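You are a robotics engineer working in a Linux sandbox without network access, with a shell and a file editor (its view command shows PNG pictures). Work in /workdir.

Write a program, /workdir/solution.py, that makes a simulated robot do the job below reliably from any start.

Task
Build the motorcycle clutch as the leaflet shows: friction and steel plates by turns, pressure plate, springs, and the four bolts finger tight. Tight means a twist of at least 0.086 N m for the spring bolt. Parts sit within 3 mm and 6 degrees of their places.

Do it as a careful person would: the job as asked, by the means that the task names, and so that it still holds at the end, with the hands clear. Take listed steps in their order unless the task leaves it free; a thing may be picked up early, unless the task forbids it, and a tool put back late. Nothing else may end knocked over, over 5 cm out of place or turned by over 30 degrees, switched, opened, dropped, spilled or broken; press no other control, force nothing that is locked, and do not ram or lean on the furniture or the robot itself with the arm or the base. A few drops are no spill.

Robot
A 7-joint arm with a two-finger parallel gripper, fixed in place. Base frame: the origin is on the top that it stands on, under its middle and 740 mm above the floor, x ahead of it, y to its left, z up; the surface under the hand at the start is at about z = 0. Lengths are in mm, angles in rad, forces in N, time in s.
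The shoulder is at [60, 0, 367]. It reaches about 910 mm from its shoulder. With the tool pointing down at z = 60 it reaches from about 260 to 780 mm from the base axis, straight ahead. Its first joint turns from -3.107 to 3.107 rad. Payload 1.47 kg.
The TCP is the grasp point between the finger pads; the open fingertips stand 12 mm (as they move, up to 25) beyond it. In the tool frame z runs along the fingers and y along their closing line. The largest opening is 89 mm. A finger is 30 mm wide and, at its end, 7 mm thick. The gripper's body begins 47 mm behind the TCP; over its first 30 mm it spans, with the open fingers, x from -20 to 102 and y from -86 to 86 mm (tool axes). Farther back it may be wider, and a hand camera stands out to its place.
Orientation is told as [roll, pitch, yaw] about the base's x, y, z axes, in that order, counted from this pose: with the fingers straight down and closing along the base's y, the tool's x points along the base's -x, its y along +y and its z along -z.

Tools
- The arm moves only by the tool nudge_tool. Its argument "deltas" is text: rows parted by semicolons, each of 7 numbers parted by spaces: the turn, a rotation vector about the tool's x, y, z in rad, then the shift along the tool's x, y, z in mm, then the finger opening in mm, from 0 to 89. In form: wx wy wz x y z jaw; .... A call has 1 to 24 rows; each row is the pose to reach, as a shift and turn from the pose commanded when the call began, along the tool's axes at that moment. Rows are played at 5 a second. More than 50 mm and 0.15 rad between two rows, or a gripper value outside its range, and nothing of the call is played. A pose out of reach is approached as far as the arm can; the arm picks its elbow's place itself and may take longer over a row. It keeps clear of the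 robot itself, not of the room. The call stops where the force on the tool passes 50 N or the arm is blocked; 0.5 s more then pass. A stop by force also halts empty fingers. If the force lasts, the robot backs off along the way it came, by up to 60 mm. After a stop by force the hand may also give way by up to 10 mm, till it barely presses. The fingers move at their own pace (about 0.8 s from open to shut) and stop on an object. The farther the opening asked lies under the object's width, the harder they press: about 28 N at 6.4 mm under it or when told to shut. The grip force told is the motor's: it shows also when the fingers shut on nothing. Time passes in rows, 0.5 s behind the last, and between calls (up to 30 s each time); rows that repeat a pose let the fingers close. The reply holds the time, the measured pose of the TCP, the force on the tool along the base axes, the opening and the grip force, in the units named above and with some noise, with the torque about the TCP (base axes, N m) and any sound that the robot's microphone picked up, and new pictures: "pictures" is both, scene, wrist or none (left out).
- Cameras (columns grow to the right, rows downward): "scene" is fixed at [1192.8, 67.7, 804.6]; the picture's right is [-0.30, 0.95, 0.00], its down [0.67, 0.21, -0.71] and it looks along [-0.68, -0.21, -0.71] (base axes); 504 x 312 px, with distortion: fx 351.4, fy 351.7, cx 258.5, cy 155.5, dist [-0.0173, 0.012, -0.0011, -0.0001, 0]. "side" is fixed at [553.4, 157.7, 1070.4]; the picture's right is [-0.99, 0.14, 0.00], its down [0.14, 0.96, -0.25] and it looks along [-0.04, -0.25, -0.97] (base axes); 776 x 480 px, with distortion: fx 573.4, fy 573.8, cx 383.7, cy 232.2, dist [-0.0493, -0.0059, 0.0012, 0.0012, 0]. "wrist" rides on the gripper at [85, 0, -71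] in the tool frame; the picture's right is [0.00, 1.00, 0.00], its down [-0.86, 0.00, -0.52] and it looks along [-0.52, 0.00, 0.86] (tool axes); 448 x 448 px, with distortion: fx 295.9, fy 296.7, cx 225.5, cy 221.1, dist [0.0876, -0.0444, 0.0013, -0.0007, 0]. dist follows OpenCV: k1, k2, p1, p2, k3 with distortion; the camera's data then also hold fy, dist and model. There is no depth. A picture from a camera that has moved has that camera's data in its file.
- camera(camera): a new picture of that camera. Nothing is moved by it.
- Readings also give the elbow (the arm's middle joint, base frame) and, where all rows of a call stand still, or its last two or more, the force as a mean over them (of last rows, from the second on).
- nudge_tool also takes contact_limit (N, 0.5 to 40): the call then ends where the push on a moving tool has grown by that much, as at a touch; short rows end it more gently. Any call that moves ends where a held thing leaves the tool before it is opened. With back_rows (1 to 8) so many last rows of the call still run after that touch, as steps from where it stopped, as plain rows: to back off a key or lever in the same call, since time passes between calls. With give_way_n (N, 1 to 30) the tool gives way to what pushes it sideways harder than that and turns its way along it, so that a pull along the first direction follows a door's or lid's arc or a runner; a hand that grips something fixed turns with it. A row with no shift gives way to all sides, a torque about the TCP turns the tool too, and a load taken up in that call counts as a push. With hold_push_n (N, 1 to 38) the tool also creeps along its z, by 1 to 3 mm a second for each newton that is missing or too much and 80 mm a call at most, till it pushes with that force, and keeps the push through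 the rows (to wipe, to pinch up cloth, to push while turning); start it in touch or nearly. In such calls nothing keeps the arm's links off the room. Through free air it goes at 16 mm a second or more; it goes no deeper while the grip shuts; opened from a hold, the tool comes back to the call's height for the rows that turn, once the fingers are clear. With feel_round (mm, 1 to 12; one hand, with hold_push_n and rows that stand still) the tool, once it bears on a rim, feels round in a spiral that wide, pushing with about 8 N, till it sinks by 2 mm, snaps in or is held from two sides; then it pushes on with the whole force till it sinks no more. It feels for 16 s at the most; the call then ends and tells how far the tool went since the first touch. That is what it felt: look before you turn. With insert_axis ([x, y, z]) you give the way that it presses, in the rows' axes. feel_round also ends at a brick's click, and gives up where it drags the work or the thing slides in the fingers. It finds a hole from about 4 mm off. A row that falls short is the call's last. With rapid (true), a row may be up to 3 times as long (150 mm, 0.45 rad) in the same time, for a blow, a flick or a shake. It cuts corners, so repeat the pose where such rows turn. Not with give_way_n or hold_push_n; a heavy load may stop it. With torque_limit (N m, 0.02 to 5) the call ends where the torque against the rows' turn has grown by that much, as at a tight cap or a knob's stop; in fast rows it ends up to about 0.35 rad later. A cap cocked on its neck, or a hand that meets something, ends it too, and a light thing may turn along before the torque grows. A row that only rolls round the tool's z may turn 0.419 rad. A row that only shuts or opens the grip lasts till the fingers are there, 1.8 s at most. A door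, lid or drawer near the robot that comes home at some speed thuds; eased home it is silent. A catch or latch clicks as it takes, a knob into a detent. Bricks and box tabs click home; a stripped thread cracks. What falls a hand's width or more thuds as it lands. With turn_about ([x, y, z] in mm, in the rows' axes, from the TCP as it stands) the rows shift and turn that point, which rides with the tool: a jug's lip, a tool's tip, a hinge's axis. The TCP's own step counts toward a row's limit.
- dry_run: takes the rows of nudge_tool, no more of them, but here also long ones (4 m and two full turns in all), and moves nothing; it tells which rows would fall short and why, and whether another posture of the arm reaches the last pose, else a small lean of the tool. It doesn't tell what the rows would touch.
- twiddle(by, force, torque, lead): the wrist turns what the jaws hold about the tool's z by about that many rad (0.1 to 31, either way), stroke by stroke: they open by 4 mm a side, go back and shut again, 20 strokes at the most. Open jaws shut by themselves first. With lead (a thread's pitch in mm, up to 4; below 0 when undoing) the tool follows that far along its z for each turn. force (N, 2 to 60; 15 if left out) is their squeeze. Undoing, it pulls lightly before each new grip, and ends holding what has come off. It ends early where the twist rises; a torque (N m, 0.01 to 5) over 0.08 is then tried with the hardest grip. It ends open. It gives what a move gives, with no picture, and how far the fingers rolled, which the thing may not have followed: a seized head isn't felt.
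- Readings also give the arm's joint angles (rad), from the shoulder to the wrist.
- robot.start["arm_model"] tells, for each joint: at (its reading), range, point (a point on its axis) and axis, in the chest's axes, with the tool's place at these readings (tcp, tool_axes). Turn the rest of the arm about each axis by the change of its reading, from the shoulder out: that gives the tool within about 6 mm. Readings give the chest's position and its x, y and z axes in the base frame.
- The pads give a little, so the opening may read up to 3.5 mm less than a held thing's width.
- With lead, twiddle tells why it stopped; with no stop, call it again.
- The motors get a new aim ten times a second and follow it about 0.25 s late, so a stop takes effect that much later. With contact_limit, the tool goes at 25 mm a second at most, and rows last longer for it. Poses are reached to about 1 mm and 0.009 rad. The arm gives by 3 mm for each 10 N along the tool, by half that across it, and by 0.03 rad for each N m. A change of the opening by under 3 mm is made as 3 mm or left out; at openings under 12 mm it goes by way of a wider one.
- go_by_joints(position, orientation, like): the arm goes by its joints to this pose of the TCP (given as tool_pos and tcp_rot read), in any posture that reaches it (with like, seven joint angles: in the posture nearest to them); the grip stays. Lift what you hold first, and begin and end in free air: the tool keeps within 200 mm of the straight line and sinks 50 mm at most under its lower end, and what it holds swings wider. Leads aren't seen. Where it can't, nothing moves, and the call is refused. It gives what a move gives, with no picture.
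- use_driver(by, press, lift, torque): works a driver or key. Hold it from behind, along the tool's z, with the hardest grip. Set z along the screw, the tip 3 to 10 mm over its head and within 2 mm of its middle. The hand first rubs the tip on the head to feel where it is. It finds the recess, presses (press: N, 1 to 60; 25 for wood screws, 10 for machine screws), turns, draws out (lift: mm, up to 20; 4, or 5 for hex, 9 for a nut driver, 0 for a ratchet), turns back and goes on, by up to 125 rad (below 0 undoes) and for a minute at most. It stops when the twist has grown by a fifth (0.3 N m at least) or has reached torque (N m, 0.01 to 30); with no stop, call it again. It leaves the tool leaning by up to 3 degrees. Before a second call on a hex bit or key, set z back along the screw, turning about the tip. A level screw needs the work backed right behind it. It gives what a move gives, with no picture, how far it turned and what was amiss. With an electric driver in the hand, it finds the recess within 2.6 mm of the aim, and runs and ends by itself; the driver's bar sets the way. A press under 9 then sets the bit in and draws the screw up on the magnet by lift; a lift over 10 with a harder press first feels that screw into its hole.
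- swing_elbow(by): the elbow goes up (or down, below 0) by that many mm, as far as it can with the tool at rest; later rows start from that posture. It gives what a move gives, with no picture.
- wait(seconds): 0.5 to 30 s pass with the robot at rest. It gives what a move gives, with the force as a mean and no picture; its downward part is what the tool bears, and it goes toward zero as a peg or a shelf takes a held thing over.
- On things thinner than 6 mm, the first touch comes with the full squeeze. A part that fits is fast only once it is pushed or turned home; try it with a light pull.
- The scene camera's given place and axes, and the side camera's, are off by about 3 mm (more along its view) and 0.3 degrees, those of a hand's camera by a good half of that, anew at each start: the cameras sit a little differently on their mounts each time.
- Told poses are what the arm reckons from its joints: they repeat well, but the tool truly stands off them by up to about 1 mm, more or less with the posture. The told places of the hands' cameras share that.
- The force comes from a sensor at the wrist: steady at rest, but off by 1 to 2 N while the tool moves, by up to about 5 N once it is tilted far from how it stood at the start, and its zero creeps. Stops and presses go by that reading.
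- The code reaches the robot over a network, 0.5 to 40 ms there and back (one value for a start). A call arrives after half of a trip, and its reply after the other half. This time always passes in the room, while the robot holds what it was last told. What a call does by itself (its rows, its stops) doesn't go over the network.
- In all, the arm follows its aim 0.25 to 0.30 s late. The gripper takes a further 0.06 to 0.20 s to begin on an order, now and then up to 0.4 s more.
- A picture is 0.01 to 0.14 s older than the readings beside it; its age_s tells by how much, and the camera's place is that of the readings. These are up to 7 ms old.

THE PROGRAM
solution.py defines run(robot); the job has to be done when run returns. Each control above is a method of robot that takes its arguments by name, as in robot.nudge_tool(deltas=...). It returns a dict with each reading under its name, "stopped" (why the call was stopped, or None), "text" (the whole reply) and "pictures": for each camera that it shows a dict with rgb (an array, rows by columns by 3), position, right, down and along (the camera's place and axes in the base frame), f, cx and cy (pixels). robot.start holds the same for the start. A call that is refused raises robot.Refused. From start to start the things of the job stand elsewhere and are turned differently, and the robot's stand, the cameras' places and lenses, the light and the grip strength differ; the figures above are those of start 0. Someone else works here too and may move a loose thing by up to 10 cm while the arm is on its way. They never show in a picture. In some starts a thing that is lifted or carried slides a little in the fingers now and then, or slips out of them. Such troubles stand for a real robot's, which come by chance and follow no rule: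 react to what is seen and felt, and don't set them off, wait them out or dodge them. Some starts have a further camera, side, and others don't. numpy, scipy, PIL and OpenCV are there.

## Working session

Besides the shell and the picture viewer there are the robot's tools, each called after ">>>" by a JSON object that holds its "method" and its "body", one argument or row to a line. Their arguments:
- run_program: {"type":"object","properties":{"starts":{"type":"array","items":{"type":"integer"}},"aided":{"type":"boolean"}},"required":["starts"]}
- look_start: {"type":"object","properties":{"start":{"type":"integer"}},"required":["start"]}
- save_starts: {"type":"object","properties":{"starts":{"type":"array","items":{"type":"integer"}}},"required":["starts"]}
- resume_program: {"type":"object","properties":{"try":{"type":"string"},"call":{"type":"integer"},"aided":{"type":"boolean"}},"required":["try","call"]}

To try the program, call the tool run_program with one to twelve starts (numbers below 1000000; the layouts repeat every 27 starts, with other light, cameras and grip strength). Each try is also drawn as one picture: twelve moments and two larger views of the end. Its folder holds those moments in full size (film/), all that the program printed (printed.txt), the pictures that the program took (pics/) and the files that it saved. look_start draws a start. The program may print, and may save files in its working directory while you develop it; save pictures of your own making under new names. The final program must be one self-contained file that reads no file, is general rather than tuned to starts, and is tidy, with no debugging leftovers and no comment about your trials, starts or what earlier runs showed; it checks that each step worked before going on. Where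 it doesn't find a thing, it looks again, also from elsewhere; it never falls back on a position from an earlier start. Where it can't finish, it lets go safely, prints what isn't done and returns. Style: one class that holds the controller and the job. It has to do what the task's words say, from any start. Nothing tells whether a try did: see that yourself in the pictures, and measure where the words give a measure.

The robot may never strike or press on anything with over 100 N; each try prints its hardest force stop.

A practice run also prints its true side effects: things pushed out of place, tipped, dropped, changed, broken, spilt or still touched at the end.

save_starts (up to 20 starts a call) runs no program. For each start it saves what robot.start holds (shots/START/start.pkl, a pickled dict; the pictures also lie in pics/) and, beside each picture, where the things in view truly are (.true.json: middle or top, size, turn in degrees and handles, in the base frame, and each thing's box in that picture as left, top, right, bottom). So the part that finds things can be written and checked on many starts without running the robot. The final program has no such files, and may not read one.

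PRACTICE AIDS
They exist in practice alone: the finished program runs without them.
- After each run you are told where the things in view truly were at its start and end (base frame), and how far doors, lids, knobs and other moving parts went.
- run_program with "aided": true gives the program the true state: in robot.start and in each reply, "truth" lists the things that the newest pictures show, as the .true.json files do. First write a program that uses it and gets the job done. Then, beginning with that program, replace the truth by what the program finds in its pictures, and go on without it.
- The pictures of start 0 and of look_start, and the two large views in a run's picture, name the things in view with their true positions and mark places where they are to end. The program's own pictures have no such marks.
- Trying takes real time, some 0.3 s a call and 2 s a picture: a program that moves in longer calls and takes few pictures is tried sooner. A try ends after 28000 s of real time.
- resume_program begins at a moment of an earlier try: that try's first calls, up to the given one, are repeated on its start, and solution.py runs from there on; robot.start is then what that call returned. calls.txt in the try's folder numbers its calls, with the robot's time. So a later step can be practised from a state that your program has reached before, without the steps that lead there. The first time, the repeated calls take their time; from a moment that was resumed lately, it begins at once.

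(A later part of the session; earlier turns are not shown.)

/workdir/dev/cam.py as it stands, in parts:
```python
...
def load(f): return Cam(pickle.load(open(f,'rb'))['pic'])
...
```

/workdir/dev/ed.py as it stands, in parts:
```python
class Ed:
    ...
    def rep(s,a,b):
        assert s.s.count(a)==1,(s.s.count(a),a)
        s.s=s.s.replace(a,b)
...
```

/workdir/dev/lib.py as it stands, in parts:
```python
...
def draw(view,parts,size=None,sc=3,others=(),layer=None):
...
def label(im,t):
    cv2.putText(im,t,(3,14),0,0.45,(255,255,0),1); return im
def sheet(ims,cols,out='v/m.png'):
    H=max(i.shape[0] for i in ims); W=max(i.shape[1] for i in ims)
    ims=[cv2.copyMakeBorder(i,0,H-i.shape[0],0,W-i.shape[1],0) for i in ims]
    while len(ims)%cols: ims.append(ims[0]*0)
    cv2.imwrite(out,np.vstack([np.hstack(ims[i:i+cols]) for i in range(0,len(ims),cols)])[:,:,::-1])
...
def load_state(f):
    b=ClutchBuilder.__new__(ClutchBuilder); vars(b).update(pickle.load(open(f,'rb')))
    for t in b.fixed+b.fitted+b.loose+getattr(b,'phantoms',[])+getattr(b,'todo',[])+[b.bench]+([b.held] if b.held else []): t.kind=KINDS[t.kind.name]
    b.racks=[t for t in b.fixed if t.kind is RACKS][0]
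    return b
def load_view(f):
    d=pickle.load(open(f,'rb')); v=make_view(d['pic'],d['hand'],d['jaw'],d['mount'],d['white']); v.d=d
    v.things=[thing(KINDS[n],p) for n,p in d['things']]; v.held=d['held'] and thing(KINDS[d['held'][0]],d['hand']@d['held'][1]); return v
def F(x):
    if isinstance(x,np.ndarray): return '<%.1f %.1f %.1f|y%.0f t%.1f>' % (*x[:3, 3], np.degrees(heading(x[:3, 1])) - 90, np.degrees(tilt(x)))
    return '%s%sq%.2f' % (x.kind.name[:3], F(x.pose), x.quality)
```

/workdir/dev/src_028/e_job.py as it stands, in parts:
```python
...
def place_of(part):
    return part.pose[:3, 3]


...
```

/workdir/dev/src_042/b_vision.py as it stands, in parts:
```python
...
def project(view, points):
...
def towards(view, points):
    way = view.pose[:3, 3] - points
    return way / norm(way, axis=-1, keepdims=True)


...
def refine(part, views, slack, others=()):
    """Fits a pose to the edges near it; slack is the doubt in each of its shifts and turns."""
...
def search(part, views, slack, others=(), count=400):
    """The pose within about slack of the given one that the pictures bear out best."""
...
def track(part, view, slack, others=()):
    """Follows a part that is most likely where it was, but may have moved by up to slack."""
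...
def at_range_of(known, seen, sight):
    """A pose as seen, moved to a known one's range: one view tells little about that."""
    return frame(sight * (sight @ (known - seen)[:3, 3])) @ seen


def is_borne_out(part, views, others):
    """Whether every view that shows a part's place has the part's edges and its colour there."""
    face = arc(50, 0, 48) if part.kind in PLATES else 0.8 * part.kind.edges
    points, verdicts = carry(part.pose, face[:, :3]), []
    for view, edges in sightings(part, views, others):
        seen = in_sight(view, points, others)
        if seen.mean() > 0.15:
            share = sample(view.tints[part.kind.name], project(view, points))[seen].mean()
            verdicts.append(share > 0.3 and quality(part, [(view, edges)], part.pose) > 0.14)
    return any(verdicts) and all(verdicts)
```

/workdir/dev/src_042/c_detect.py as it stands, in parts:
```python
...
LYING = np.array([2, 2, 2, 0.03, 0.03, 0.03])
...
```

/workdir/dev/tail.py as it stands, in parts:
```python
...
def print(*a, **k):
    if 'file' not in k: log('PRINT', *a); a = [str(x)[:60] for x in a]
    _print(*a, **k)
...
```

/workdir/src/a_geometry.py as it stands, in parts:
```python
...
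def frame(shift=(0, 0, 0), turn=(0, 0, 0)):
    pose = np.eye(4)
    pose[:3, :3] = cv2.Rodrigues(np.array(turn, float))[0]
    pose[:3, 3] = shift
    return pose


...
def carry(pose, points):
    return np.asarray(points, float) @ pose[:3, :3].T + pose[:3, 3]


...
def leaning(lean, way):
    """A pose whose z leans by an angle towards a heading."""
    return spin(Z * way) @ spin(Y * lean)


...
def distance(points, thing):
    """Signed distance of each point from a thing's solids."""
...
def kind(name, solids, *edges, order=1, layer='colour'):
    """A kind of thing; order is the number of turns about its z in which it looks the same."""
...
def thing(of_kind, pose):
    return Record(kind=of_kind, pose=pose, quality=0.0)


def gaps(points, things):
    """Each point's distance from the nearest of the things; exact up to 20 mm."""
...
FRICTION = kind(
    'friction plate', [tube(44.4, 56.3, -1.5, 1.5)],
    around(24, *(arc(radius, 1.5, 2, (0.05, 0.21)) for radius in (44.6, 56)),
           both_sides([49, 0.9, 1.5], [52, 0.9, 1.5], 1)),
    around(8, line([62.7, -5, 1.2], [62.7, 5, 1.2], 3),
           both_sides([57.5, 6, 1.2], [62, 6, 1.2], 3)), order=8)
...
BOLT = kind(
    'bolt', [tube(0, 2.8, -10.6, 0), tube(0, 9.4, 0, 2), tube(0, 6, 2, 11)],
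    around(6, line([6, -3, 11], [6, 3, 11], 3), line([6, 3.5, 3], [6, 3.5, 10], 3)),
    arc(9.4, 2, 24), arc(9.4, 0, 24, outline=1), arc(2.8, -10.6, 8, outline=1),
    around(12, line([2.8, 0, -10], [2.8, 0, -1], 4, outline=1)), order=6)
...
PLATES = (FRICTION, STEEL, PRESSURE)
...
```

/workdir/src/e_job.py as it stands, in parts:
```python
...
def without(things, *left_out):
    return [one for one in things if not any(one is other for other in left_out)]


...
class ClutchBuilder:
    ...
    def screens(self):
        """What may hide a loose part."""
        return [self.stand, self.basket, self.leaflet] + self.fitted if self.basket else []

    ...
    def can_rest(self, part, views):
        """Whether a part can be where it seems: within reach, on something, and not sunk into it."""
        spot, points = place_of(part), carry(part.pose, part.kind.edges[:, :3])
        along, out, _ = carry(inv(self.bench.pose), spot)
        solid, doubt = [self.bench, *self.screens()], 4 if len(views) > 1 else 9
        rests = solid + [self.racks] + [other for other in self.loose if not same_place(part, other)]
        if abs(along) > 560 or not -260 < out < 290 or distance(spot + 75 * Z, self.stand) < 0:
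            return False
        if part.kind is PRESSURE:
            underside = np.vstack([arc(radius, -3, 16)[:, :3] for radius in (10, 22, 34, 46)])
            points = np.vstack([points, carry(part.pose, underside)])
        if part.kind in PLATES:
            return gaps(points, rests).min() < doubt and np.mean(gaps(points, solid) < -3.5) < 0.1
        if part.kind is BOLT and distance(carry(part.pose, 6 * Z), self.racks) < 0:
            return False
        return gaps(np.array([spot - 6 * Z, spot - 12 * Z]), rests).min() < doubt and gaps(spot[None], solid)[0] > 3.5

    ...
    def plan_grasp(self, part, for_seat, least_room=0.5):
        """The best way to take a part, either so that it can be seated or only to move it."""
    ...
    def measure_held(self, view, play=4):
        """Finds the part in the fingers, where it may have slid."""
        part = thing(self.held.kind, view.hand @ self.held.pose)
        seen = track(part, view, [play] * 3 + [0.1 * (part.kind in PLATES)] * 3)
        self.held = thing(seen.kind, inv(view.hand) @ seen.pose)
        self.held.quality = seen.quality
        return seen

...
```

```bash
cd /workdir; dev/lg 042_start122 200 | awk '$1<=447' | grep -v "measure_held\|plan_release" | head -70; cat runs/042_start122/printed.txt | head -30
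```

```text
   7    12  locate_basket v3 [bas<512.5 118.6 0.0|y-0 t0.0>q0.57 ben<512.5 118.6 0.0|y-0 t0.0>q0.00] 
   9    16  locate_leaflet  [   7.3 -134.8    5.7] 
  13    25    * nudge_tool stopped in row 10: the force on the tool changed by as much  [531.0, 137.8, 122.0] F [-0.2, -0.1, 0.7] w 0.0 
  29    50  calibrate_camera  [bas<510.2 116.6 0.6|y-0 t0.0>q0.57 [-0.   0.9 -3.3 -2.5  3.3 -0.4]] 
  37    69  survey  [pre<186.9 114.6 15.9|y-5 t0.3>q0.66 ste<169.5 256.9 17.9|y0 t1.4>q0.57 ste<329.0 236.5 19.0|y-1 t0.6>q0.55 ste<324.2 97.3 19.1|y-0 t0.9>q0.48 fri<695.3 256.7 18.9|y0 t1.1>q0.51 fr
  37    69  ===== friction plate 0
  39    73  inspect fri<695.2 257.0 18.8|y-0 t0.6>q0.68  
  39    73  plan_grasp {cost=1.16 least=0.50 depth=4.00 width=21 opening=27 pose=<643.2 256.9 40.2|y-90 t0.6> touch=False total=2.53}  
  50    91  pick  [21.10 fri<0.2 52.2 21.7|y-90 t0.3>q0.00 [ 0.4  0.9  0.   1.4 -0.   0.8 -1.1]] 
  52    93    * nudge_tool stopped in row 4: the held thing left the tool; the commande [642.8, 256.8, 156.8] F [0.2, 0.0, -0.2] w 0.0 
  52    93  place RAISED Setback('the friction plate slipped out of the fingers')
  52    93  PRINT Setback: the friction plate slipped out of the fingers.
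  52    93  ===== friction plate 0
  59   106  search_for  [fri<850.2 256.6 19.4|y-0 t0.6>q0.50 fri<850.0 96.8 19.7|y0 t0.5>q0.47 fri<700.6 95.8 19.6|y3 t0.4>q0.47 fri<690.6 255.6 18.7|y1 t0.3>q0.56] (4s)
  61   112  inspect fri<690.7 255.5 19.4|y1 t0.1>q0.67  
  61   112  plan_grasp {cost=1.97 least=0.50 depth=4.00 width=21 opening=27 pose=<638.5 254.8 40.3|y-269 t0.1> touch=False total=3.68}  
  71   127  pick  [21.10 fri<0.6 -52.2 20.4|y90 t0.3>q0.00 [ 0.4  0.9 -0.   1.5  0.   0.7  2. ]] 
  83   142  place  [<510.6 65.5 133.6|y-180 t0.8> 0 [ 0.1  0.3  0.   2.3 -0.   0.6  0.2]] 
  87   148  sight_fitted fri<510.2 116.5 52.4|y0 t0.0>q0.58 v27 
  87   148  ===== steel plate 1
  89   151  inspect ste<330.1 236.7 19.1|y-1 t0.2>q0.64  
  89   151  plan_grasp {cost=0.63 least=0.50 depth=4.00 width=17 opening=23 pose=<329.3 188.9 40.0|y-181 t0.2> touch=False total=3.89}  
  99   167  pick  [17.30 ste<0.0 -47.7 20.9|y-180 t0.2>q0.00 [ 0.6  0.3 -0.   2.7  0.   0.1  0.6]] 
 112   182  place  [<510.5 69.1 143.0|y-180 t0.7> 0 [0.1 0.3 0.  2.3 0.  0.6 0.1]] 
 116   188  sight_fitted ste<510.3 116.6 54.8|y0 t0.0>q0.43 v34 
 116   188  ===== friction plate 2
 118   191  inspect fri<700.6 95.5 19.3|y3 t0.3>q0.67  
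 118   191  plan_grasp {cost=1.48 least=0.50 depth=4.00 width=21 opening=27 pose=<752.8 98.0 40.2|y-87 t0.3> touch=False total=2.78}  
 130   209  pick  [21.10 fri<-0.1 -52.2 21.2|y-90 t0.7>q0.00 [ 0.1  1.2  0.   0.9 -0.   1.  -1.5]] 
 133   214    * go_by_joints the held thing left the tool; the commanded pose is now the  [582.0, 75.9, 168.0] F [0.1, 0.0, -0.2] w 0.0 
 133   214    POSTURE [0.14, 0.23, 0.0, 2.29, 0.02, 0.63, 0.13] [0.136, 0.408, 0.005, 1.99, 0.014, 0.752, -0.223]
 133   214  place RAISED Setback('the friction plate slipped out of the fingers')
 133   214  PRINT Setback: the friction plate slipped out of the fingers.
 141   232  sight_fitted  v41 
 141   232  PRINT Setback: the friction plate is not in its seat.
 141   232  ===== friction plate 2
 201   494  search_for  [fri<850.2 256.6 19.4|y-0 t0.6>q0.50 fri<850.0 96.8 19.7|y0 t0.5>q0.47] (140s)
 203   505  inspect fri<850.2 96.1 19.6|y-0 t0.4>q0.66  
 203   505  plan_grasp {cost=5.94 least=2.08 depth=5.58 width=21 opening=27 pose=<795.0 96.3 38.5|y-90 t8.9> touch=False total=8.62}  
 213   522  pick  [21.10 fri<-0.0 51.6 27.1|y-90 t8.7>q0.00 [ 0.1  1.3  0.   0.8 -0.1  0.9 -1.4]] 
 213   522  draw_in  <794.5 96.9 55.3|y-90 t8.8> 
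 230   542  place  [<510.1 173.6 134.7|y-180 t8.4> 0 [ 0.5  0.4 -0.1  2.1 -0.2  0.7  0.6]] 
 234   547  sight_fitted fri<510.2 117.1 56.6|y-0 t0.0>q0.59 v78 
 234   547  ===== steel plate 3
 236   551  inspect ste<325.3 96.3 18.7|y-0 t0.6>q0.65  
 236   551  plan_grasp {cost=1.27 least=0.50 depth=4.00 width=17 opening=23 pose=<372.9 96.0 40.0|y-90 t0.6> touch=False total=4.54}  
 247   570  pick  [17.30 ste<-0.7 -47.7 20.2|y-90 t0.8>q0.00 [ 0.3  0.3 -0.   2.7  0.   0.1 -1.3]] 
 265   590  place  [<509.4 69.7 143.0|y-180 t0.5> 0 [ 0.2  0.3 -0.   2.3 -0.   0.6  0.2]] 
 269   595  sight_fitted ste<509.7 116.8 59.3|y-0 t0.0>q0.46 v85 
 269   595  ===== friction plate 4
 329   827  search_for  [fri<850.2 256.6 19.4|y-0 t0.6>q0.50] (130s)
 331   836  inspect fri<850.5 255.9 19.9|y-0 t0.4>q0.67  
 331   836  plan_grasp {cost=10.23 least=3.65 depth=6.65 width=21 opening=27 pose=<792.7 256.1 37.1|y-90 t17.5> touch=True total=15.45}  
 340   851    * nudge_tool stopped in row 7: the force on the tool changed by as much a [792.3, 257.0, 36.5] F [0.2, -0.4, -0.2] w 27.2 
 342   854    * nudge_tool stopped in row 3: the held thing left the tool; the commande [792.1, 257.1, 52.2] F [0.4, -0.5, -0.1] w 0.0 
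 342   854  pick RAISED Setback('the friction plate slipped out of the fingers')
 342   854  PRINT Setback: the friction plate slipped out of the fingers.
 342   854  ===== friction plate 4
 382   995  search_for  [fri<852.6 256.5 17.3|y-0 t0.5>q0.57 fri<632.4 50.0 12.2|y-111 t11.0>q0.52] (69s)
 386  1012  inspect   
 447  1245  search_for  [fri<852.6 256.5 17.3|y-0 t0.5>q0.57] (124s)
Setback: the friction plate slipped out of the fingers.
Setback: the friction plate slipped out of the fingers.
Setback: the friction plate is not in its seat.
Setback: the friction plate slipped out of the fingers.
Setback: no friction plate is to be seen.
Setback: no friction plate is to be seen.
Setback: no friction plate is to be seen.
Not fitted: friction plate, pressure plate, spring, spring, spring, spri
fitted 6 real 3154
```

```bash
cd /workdir; cat > dev/t53.py <<'E'
exec(open('/workdir/dev/lib.py').read())
R='runs/042_start122/'
vs={}
for f in sorted(glob.glob(R+'v*.pkl')):
    d=pickle.load(open(f,'rb'))
    if 655<=d['call']<=667 or 805<=d['call']<=813: vs[d['call']]=f
print(vs)
ims=[]
for c,f in vs.items():
    v=load_view(f); T=v.d['truth']; T=T['things'] if isinstance(T,dict) else T
    print(c,[(t['name'],t['centre'],t['tilt']) for t in T if 'fric' in t['name'] and t['centre'][2]<45])
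    ims.append(label(draw(v,[],sc=1),str(c)))
sheet(ims,4)
E
python3 dev/t53.py
```

```text
{655: 'runs/042_start122/v255.pkl', 657: 'runs/042_start122/v256.pkl', 659: 'runs/042_start122/v257.pkl', 661: 'runs/042_start122/v258.pkl', 663: 'runs/042_start122/v259.pkl', 666: 'runs/042_start122/v260.pkl', 806: 'runs/042_start122/v329.pkl', 808: 'runs/042_start122/v330.pkl', 810: 'runs/042_start122/v331.pkl', 812: 'runs/042_start122/v332.pkl'}
655 [('friction plate', [631.0, 51.0, 13.0], 169)]
657 [('friction plate', [631.0, 51.0, 13.0], 169)]
659 [('friction plate', [631.0, 51.0, 13.0], 169)]
661 [('friction plate', [631.0, 51.0, 13.0], 169)]
663 [('friction plate', [631.0, 51.0, 13.0], 169)]
666 [('friction plate', [631.0, 51.0, 13.0], 169)]
806 [('friction plate', [631.0, 51.0, 13.0], 169)]
808 [('friction plate', [631.0, 51.0, 13.0], 169)]
810 [('friction plate', [631.0, 51.0, 13.0], 169)]
812 [('friction plate', [631.0, 51.0, 13.0], 169)]
```

View /workdir/v/m.png

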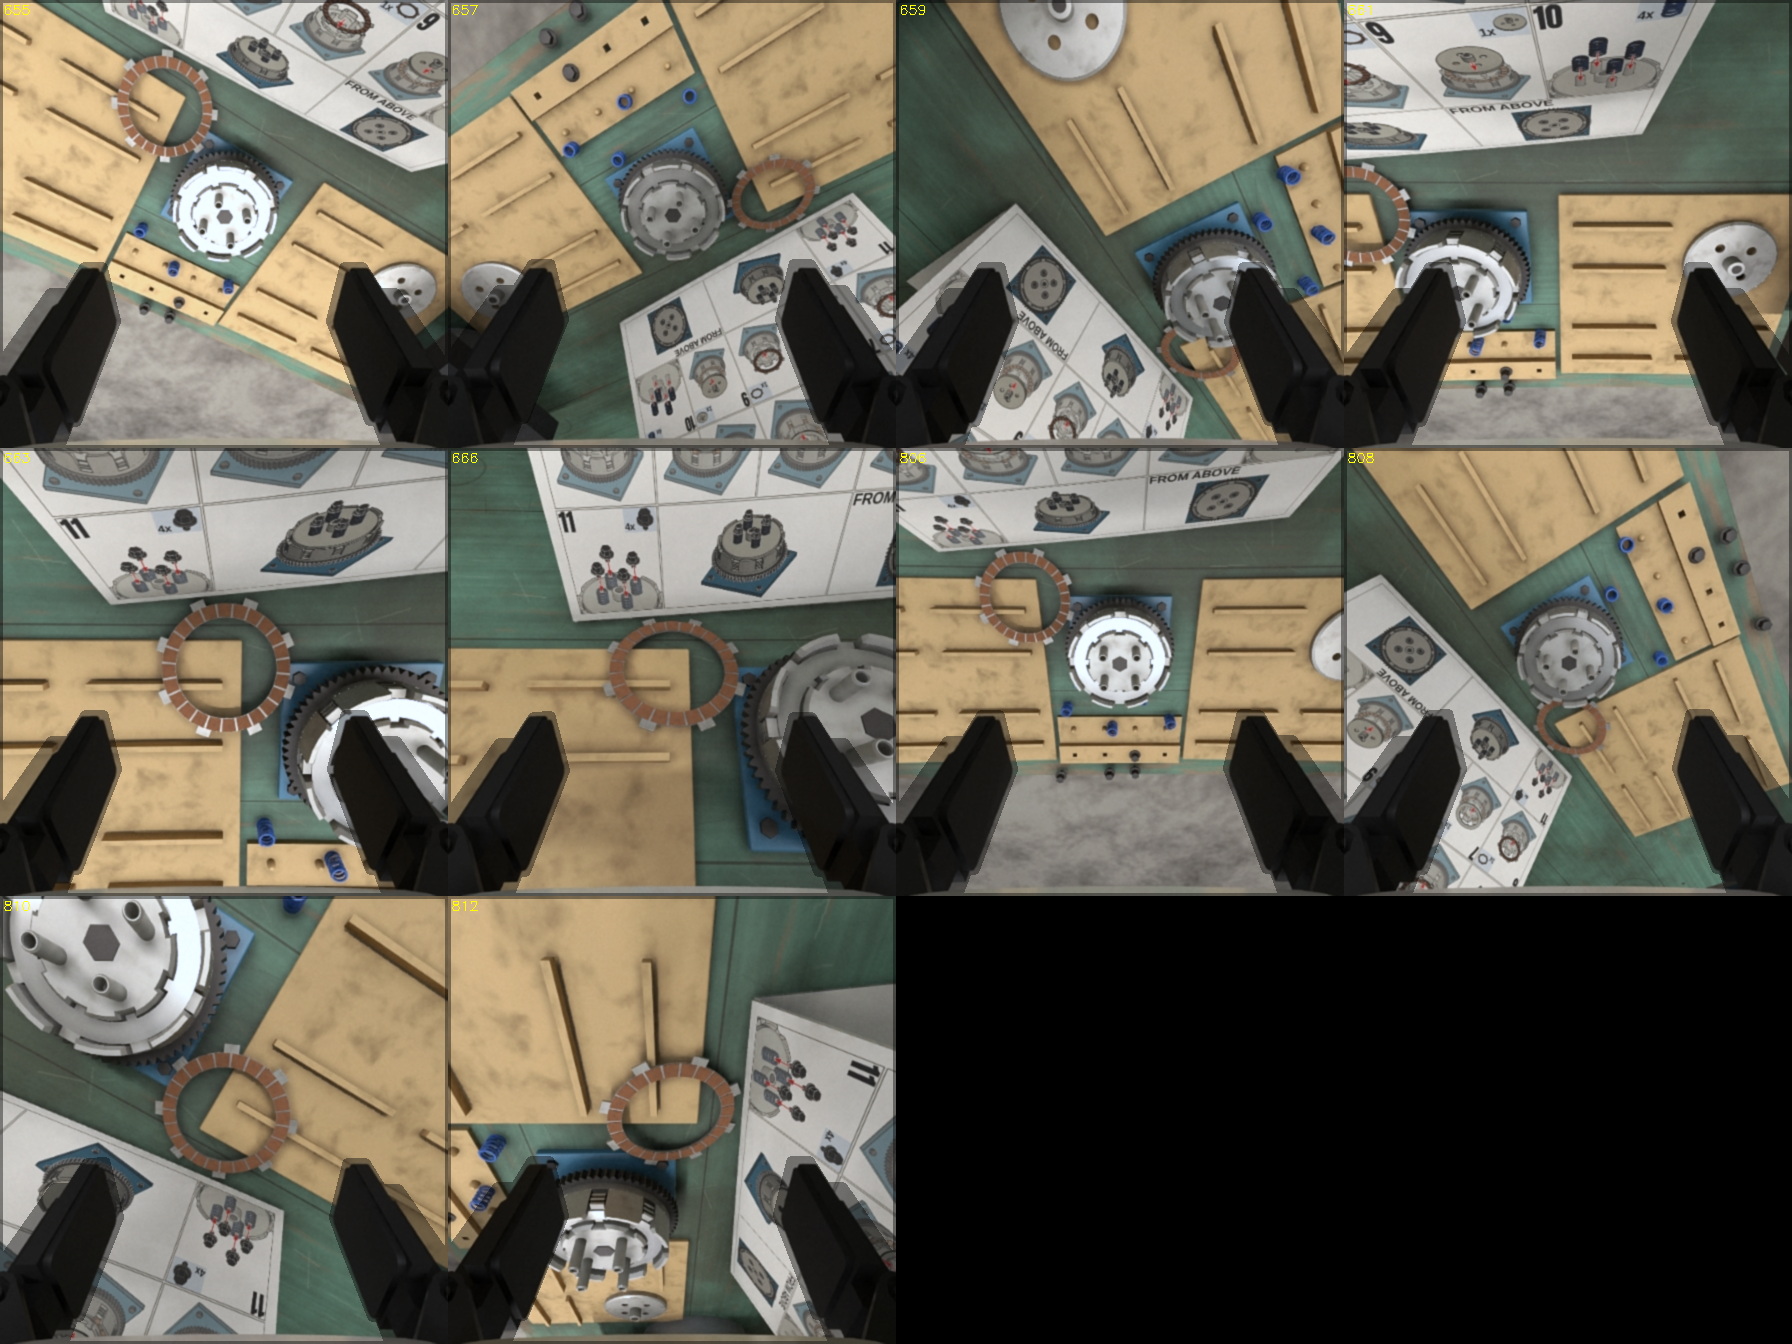

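```bash
cd /workdir; cat > dev/t54.py <<'E'
exec(open('/workdir/dev/lib.py').read())
R='runs/042_start122/'
b=load_state(R+'state629.pkl')
views=[load_view(R+'v%d.pkl'%n) for n in (259,260)]
p=thing(FRICTION,frame([633.5,51.3,12.1])@leaning(0.18,-pi/2))
p=refine(search(p,views,[8,8,6,.1,.1,.4],b.screens()),views,LYING,b.screens()); print(F(p))
pts=carry(p.pose,p.kind.edges[:,:3])
for t in [b.bench,*b.screens()]: print(t.kind.name,np.mean(gaps(pts,[t])<-3.5),gaps(pts,[t]).min())
print(b.can_rest(p,views),is_borne_out(p,views,b.screens()))
print(F(b.leaflet.pose))
ims=[]
for v in views:
    im=draw(v,[p],sc=2)
    for u in project(v,carry(b.leaflet.pose,np.c_[np.arange(-240,241,10),np.zeros((49,2))])): cv2.circle(im,tuple(np.int32(u*2)),2,(0,0,255),-1)
    ims.append(im)
sheet(ims,2)
for pl in (b.plan_grasp(p,True),b.plan_grasp(p,False)): print(pl and (F(pl.pose),pl.total))
E
python3 dev/t54.py
```

```text
fri<631.4 50.9 14.5|y-111 t10.8>q0.70
bench and boards 0.0 3.2340691286335086
stand 0.0 20.0
basket 0.0 0.6676212863097248
leaflet 0.14351851851851852 -7.729269433959195
friction plate 0.0 20.0
steel plate 0.0 20.0
friction plate 0.0 20.0
steel plate 0.0 20.0
friction plate 0.0 20.0
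steel plate 0.0 20.0
False True
<519.5 -16.2 0.0|y6 t0.0>
('<648.7 95.0 44.9|y-201 t10.8>', np.float64(1.8939331128038348))
('<648.7 95.0 44.9|y-201 t10.8>', np.float64(0.5240370489408073))
```

View /workdir/v/m.png

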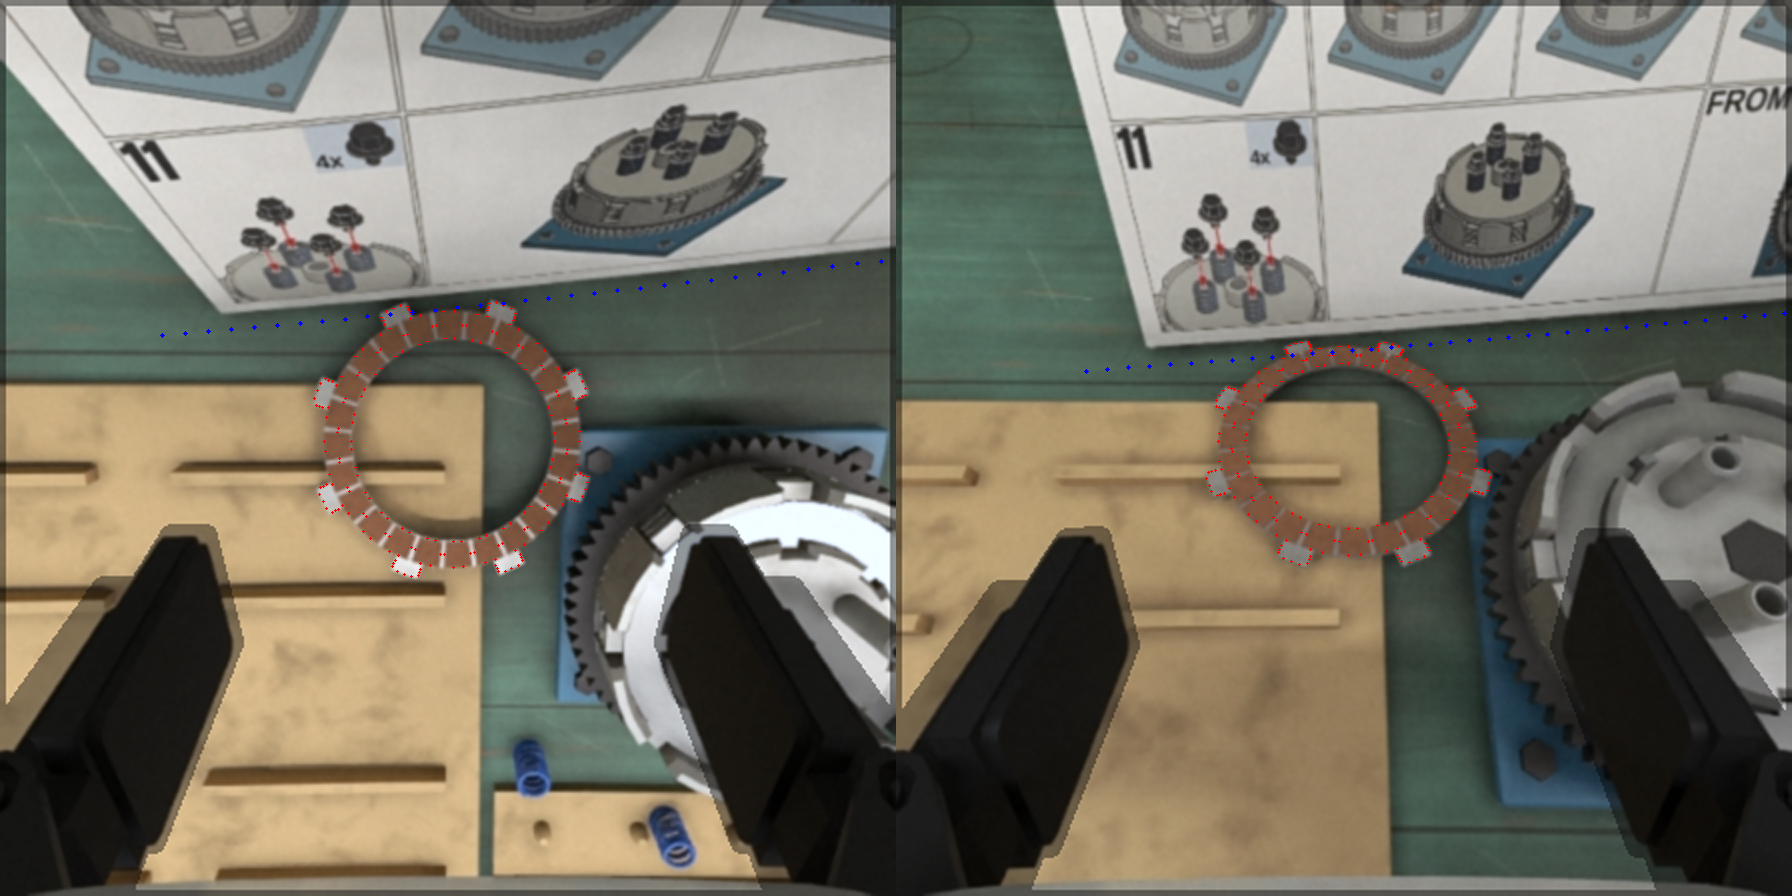

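```bash
cd /workdir; cat > /tmp/e.py <<'E'
exec(open('/workdir/dev/ed.py').read())
with Ed('src/e_job.py') as e:
    e.rep("""        if part.kind in PLATES:
            return gaps(points, rests).min() < doubt and np.mean(gaps(points, solid) < -3.5) < 0.1
""","""        if part.kind in PLATES:
            sunk = np.mean(gaps(points, without(solid, self.leaflet)) < -3.5)
            return gaps(points, rests).min() < doubt and sunk < 0.1 and distance(spot, self.leaflet) > 10
""")
    e.rep("""        seen = track(part, view, [play] * 3 + [0.1 * (part.kind in PLATES)] * 3)
""","""        seen = track(part, view, [play] * 3 + [0.1 * (part.kind in PLATES)] * 3)
        if part.kind is BOLT:
            seen.pose = as_slid(part.pose, seen.pose, towards(view, place_of(part)))
""")
with Ed('src/b_vision.py') as e:
    e.rep('''def is_borne_out(''','''def as_slid(known, seen, sight):
    """A pose as seen, at the range that a slide straight down gives it, where it looks like one."""
    down = sight * sight[2] - Z
    drop = (seen - known)[:3, 3] @ down / (down @ down + 0.03)
    return at_range_of(frame(-Z * drop * (1.1 < drop < 4)) @ known, seen, sight)


def is_borne_out(''')
E
python3 /tmp/e.py; python3 dev/t54.py | tail -4; cat dev/mk; dev/mk
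```

```text
True True
<519.5 -16.2 0.0|y6 t0.0>
('<648.7 95.0 44.9|y-201 t10.8>', np.float64(1.8939331128038348))
('<648.7 95.0 44.9|y-201 t10.8>', np.float64(0.5240370489408073))
#!/bin/sh
cd /workdir; cat src/*.py dev/tail.py > solution.py; python3 -m py_compile solution.py
```

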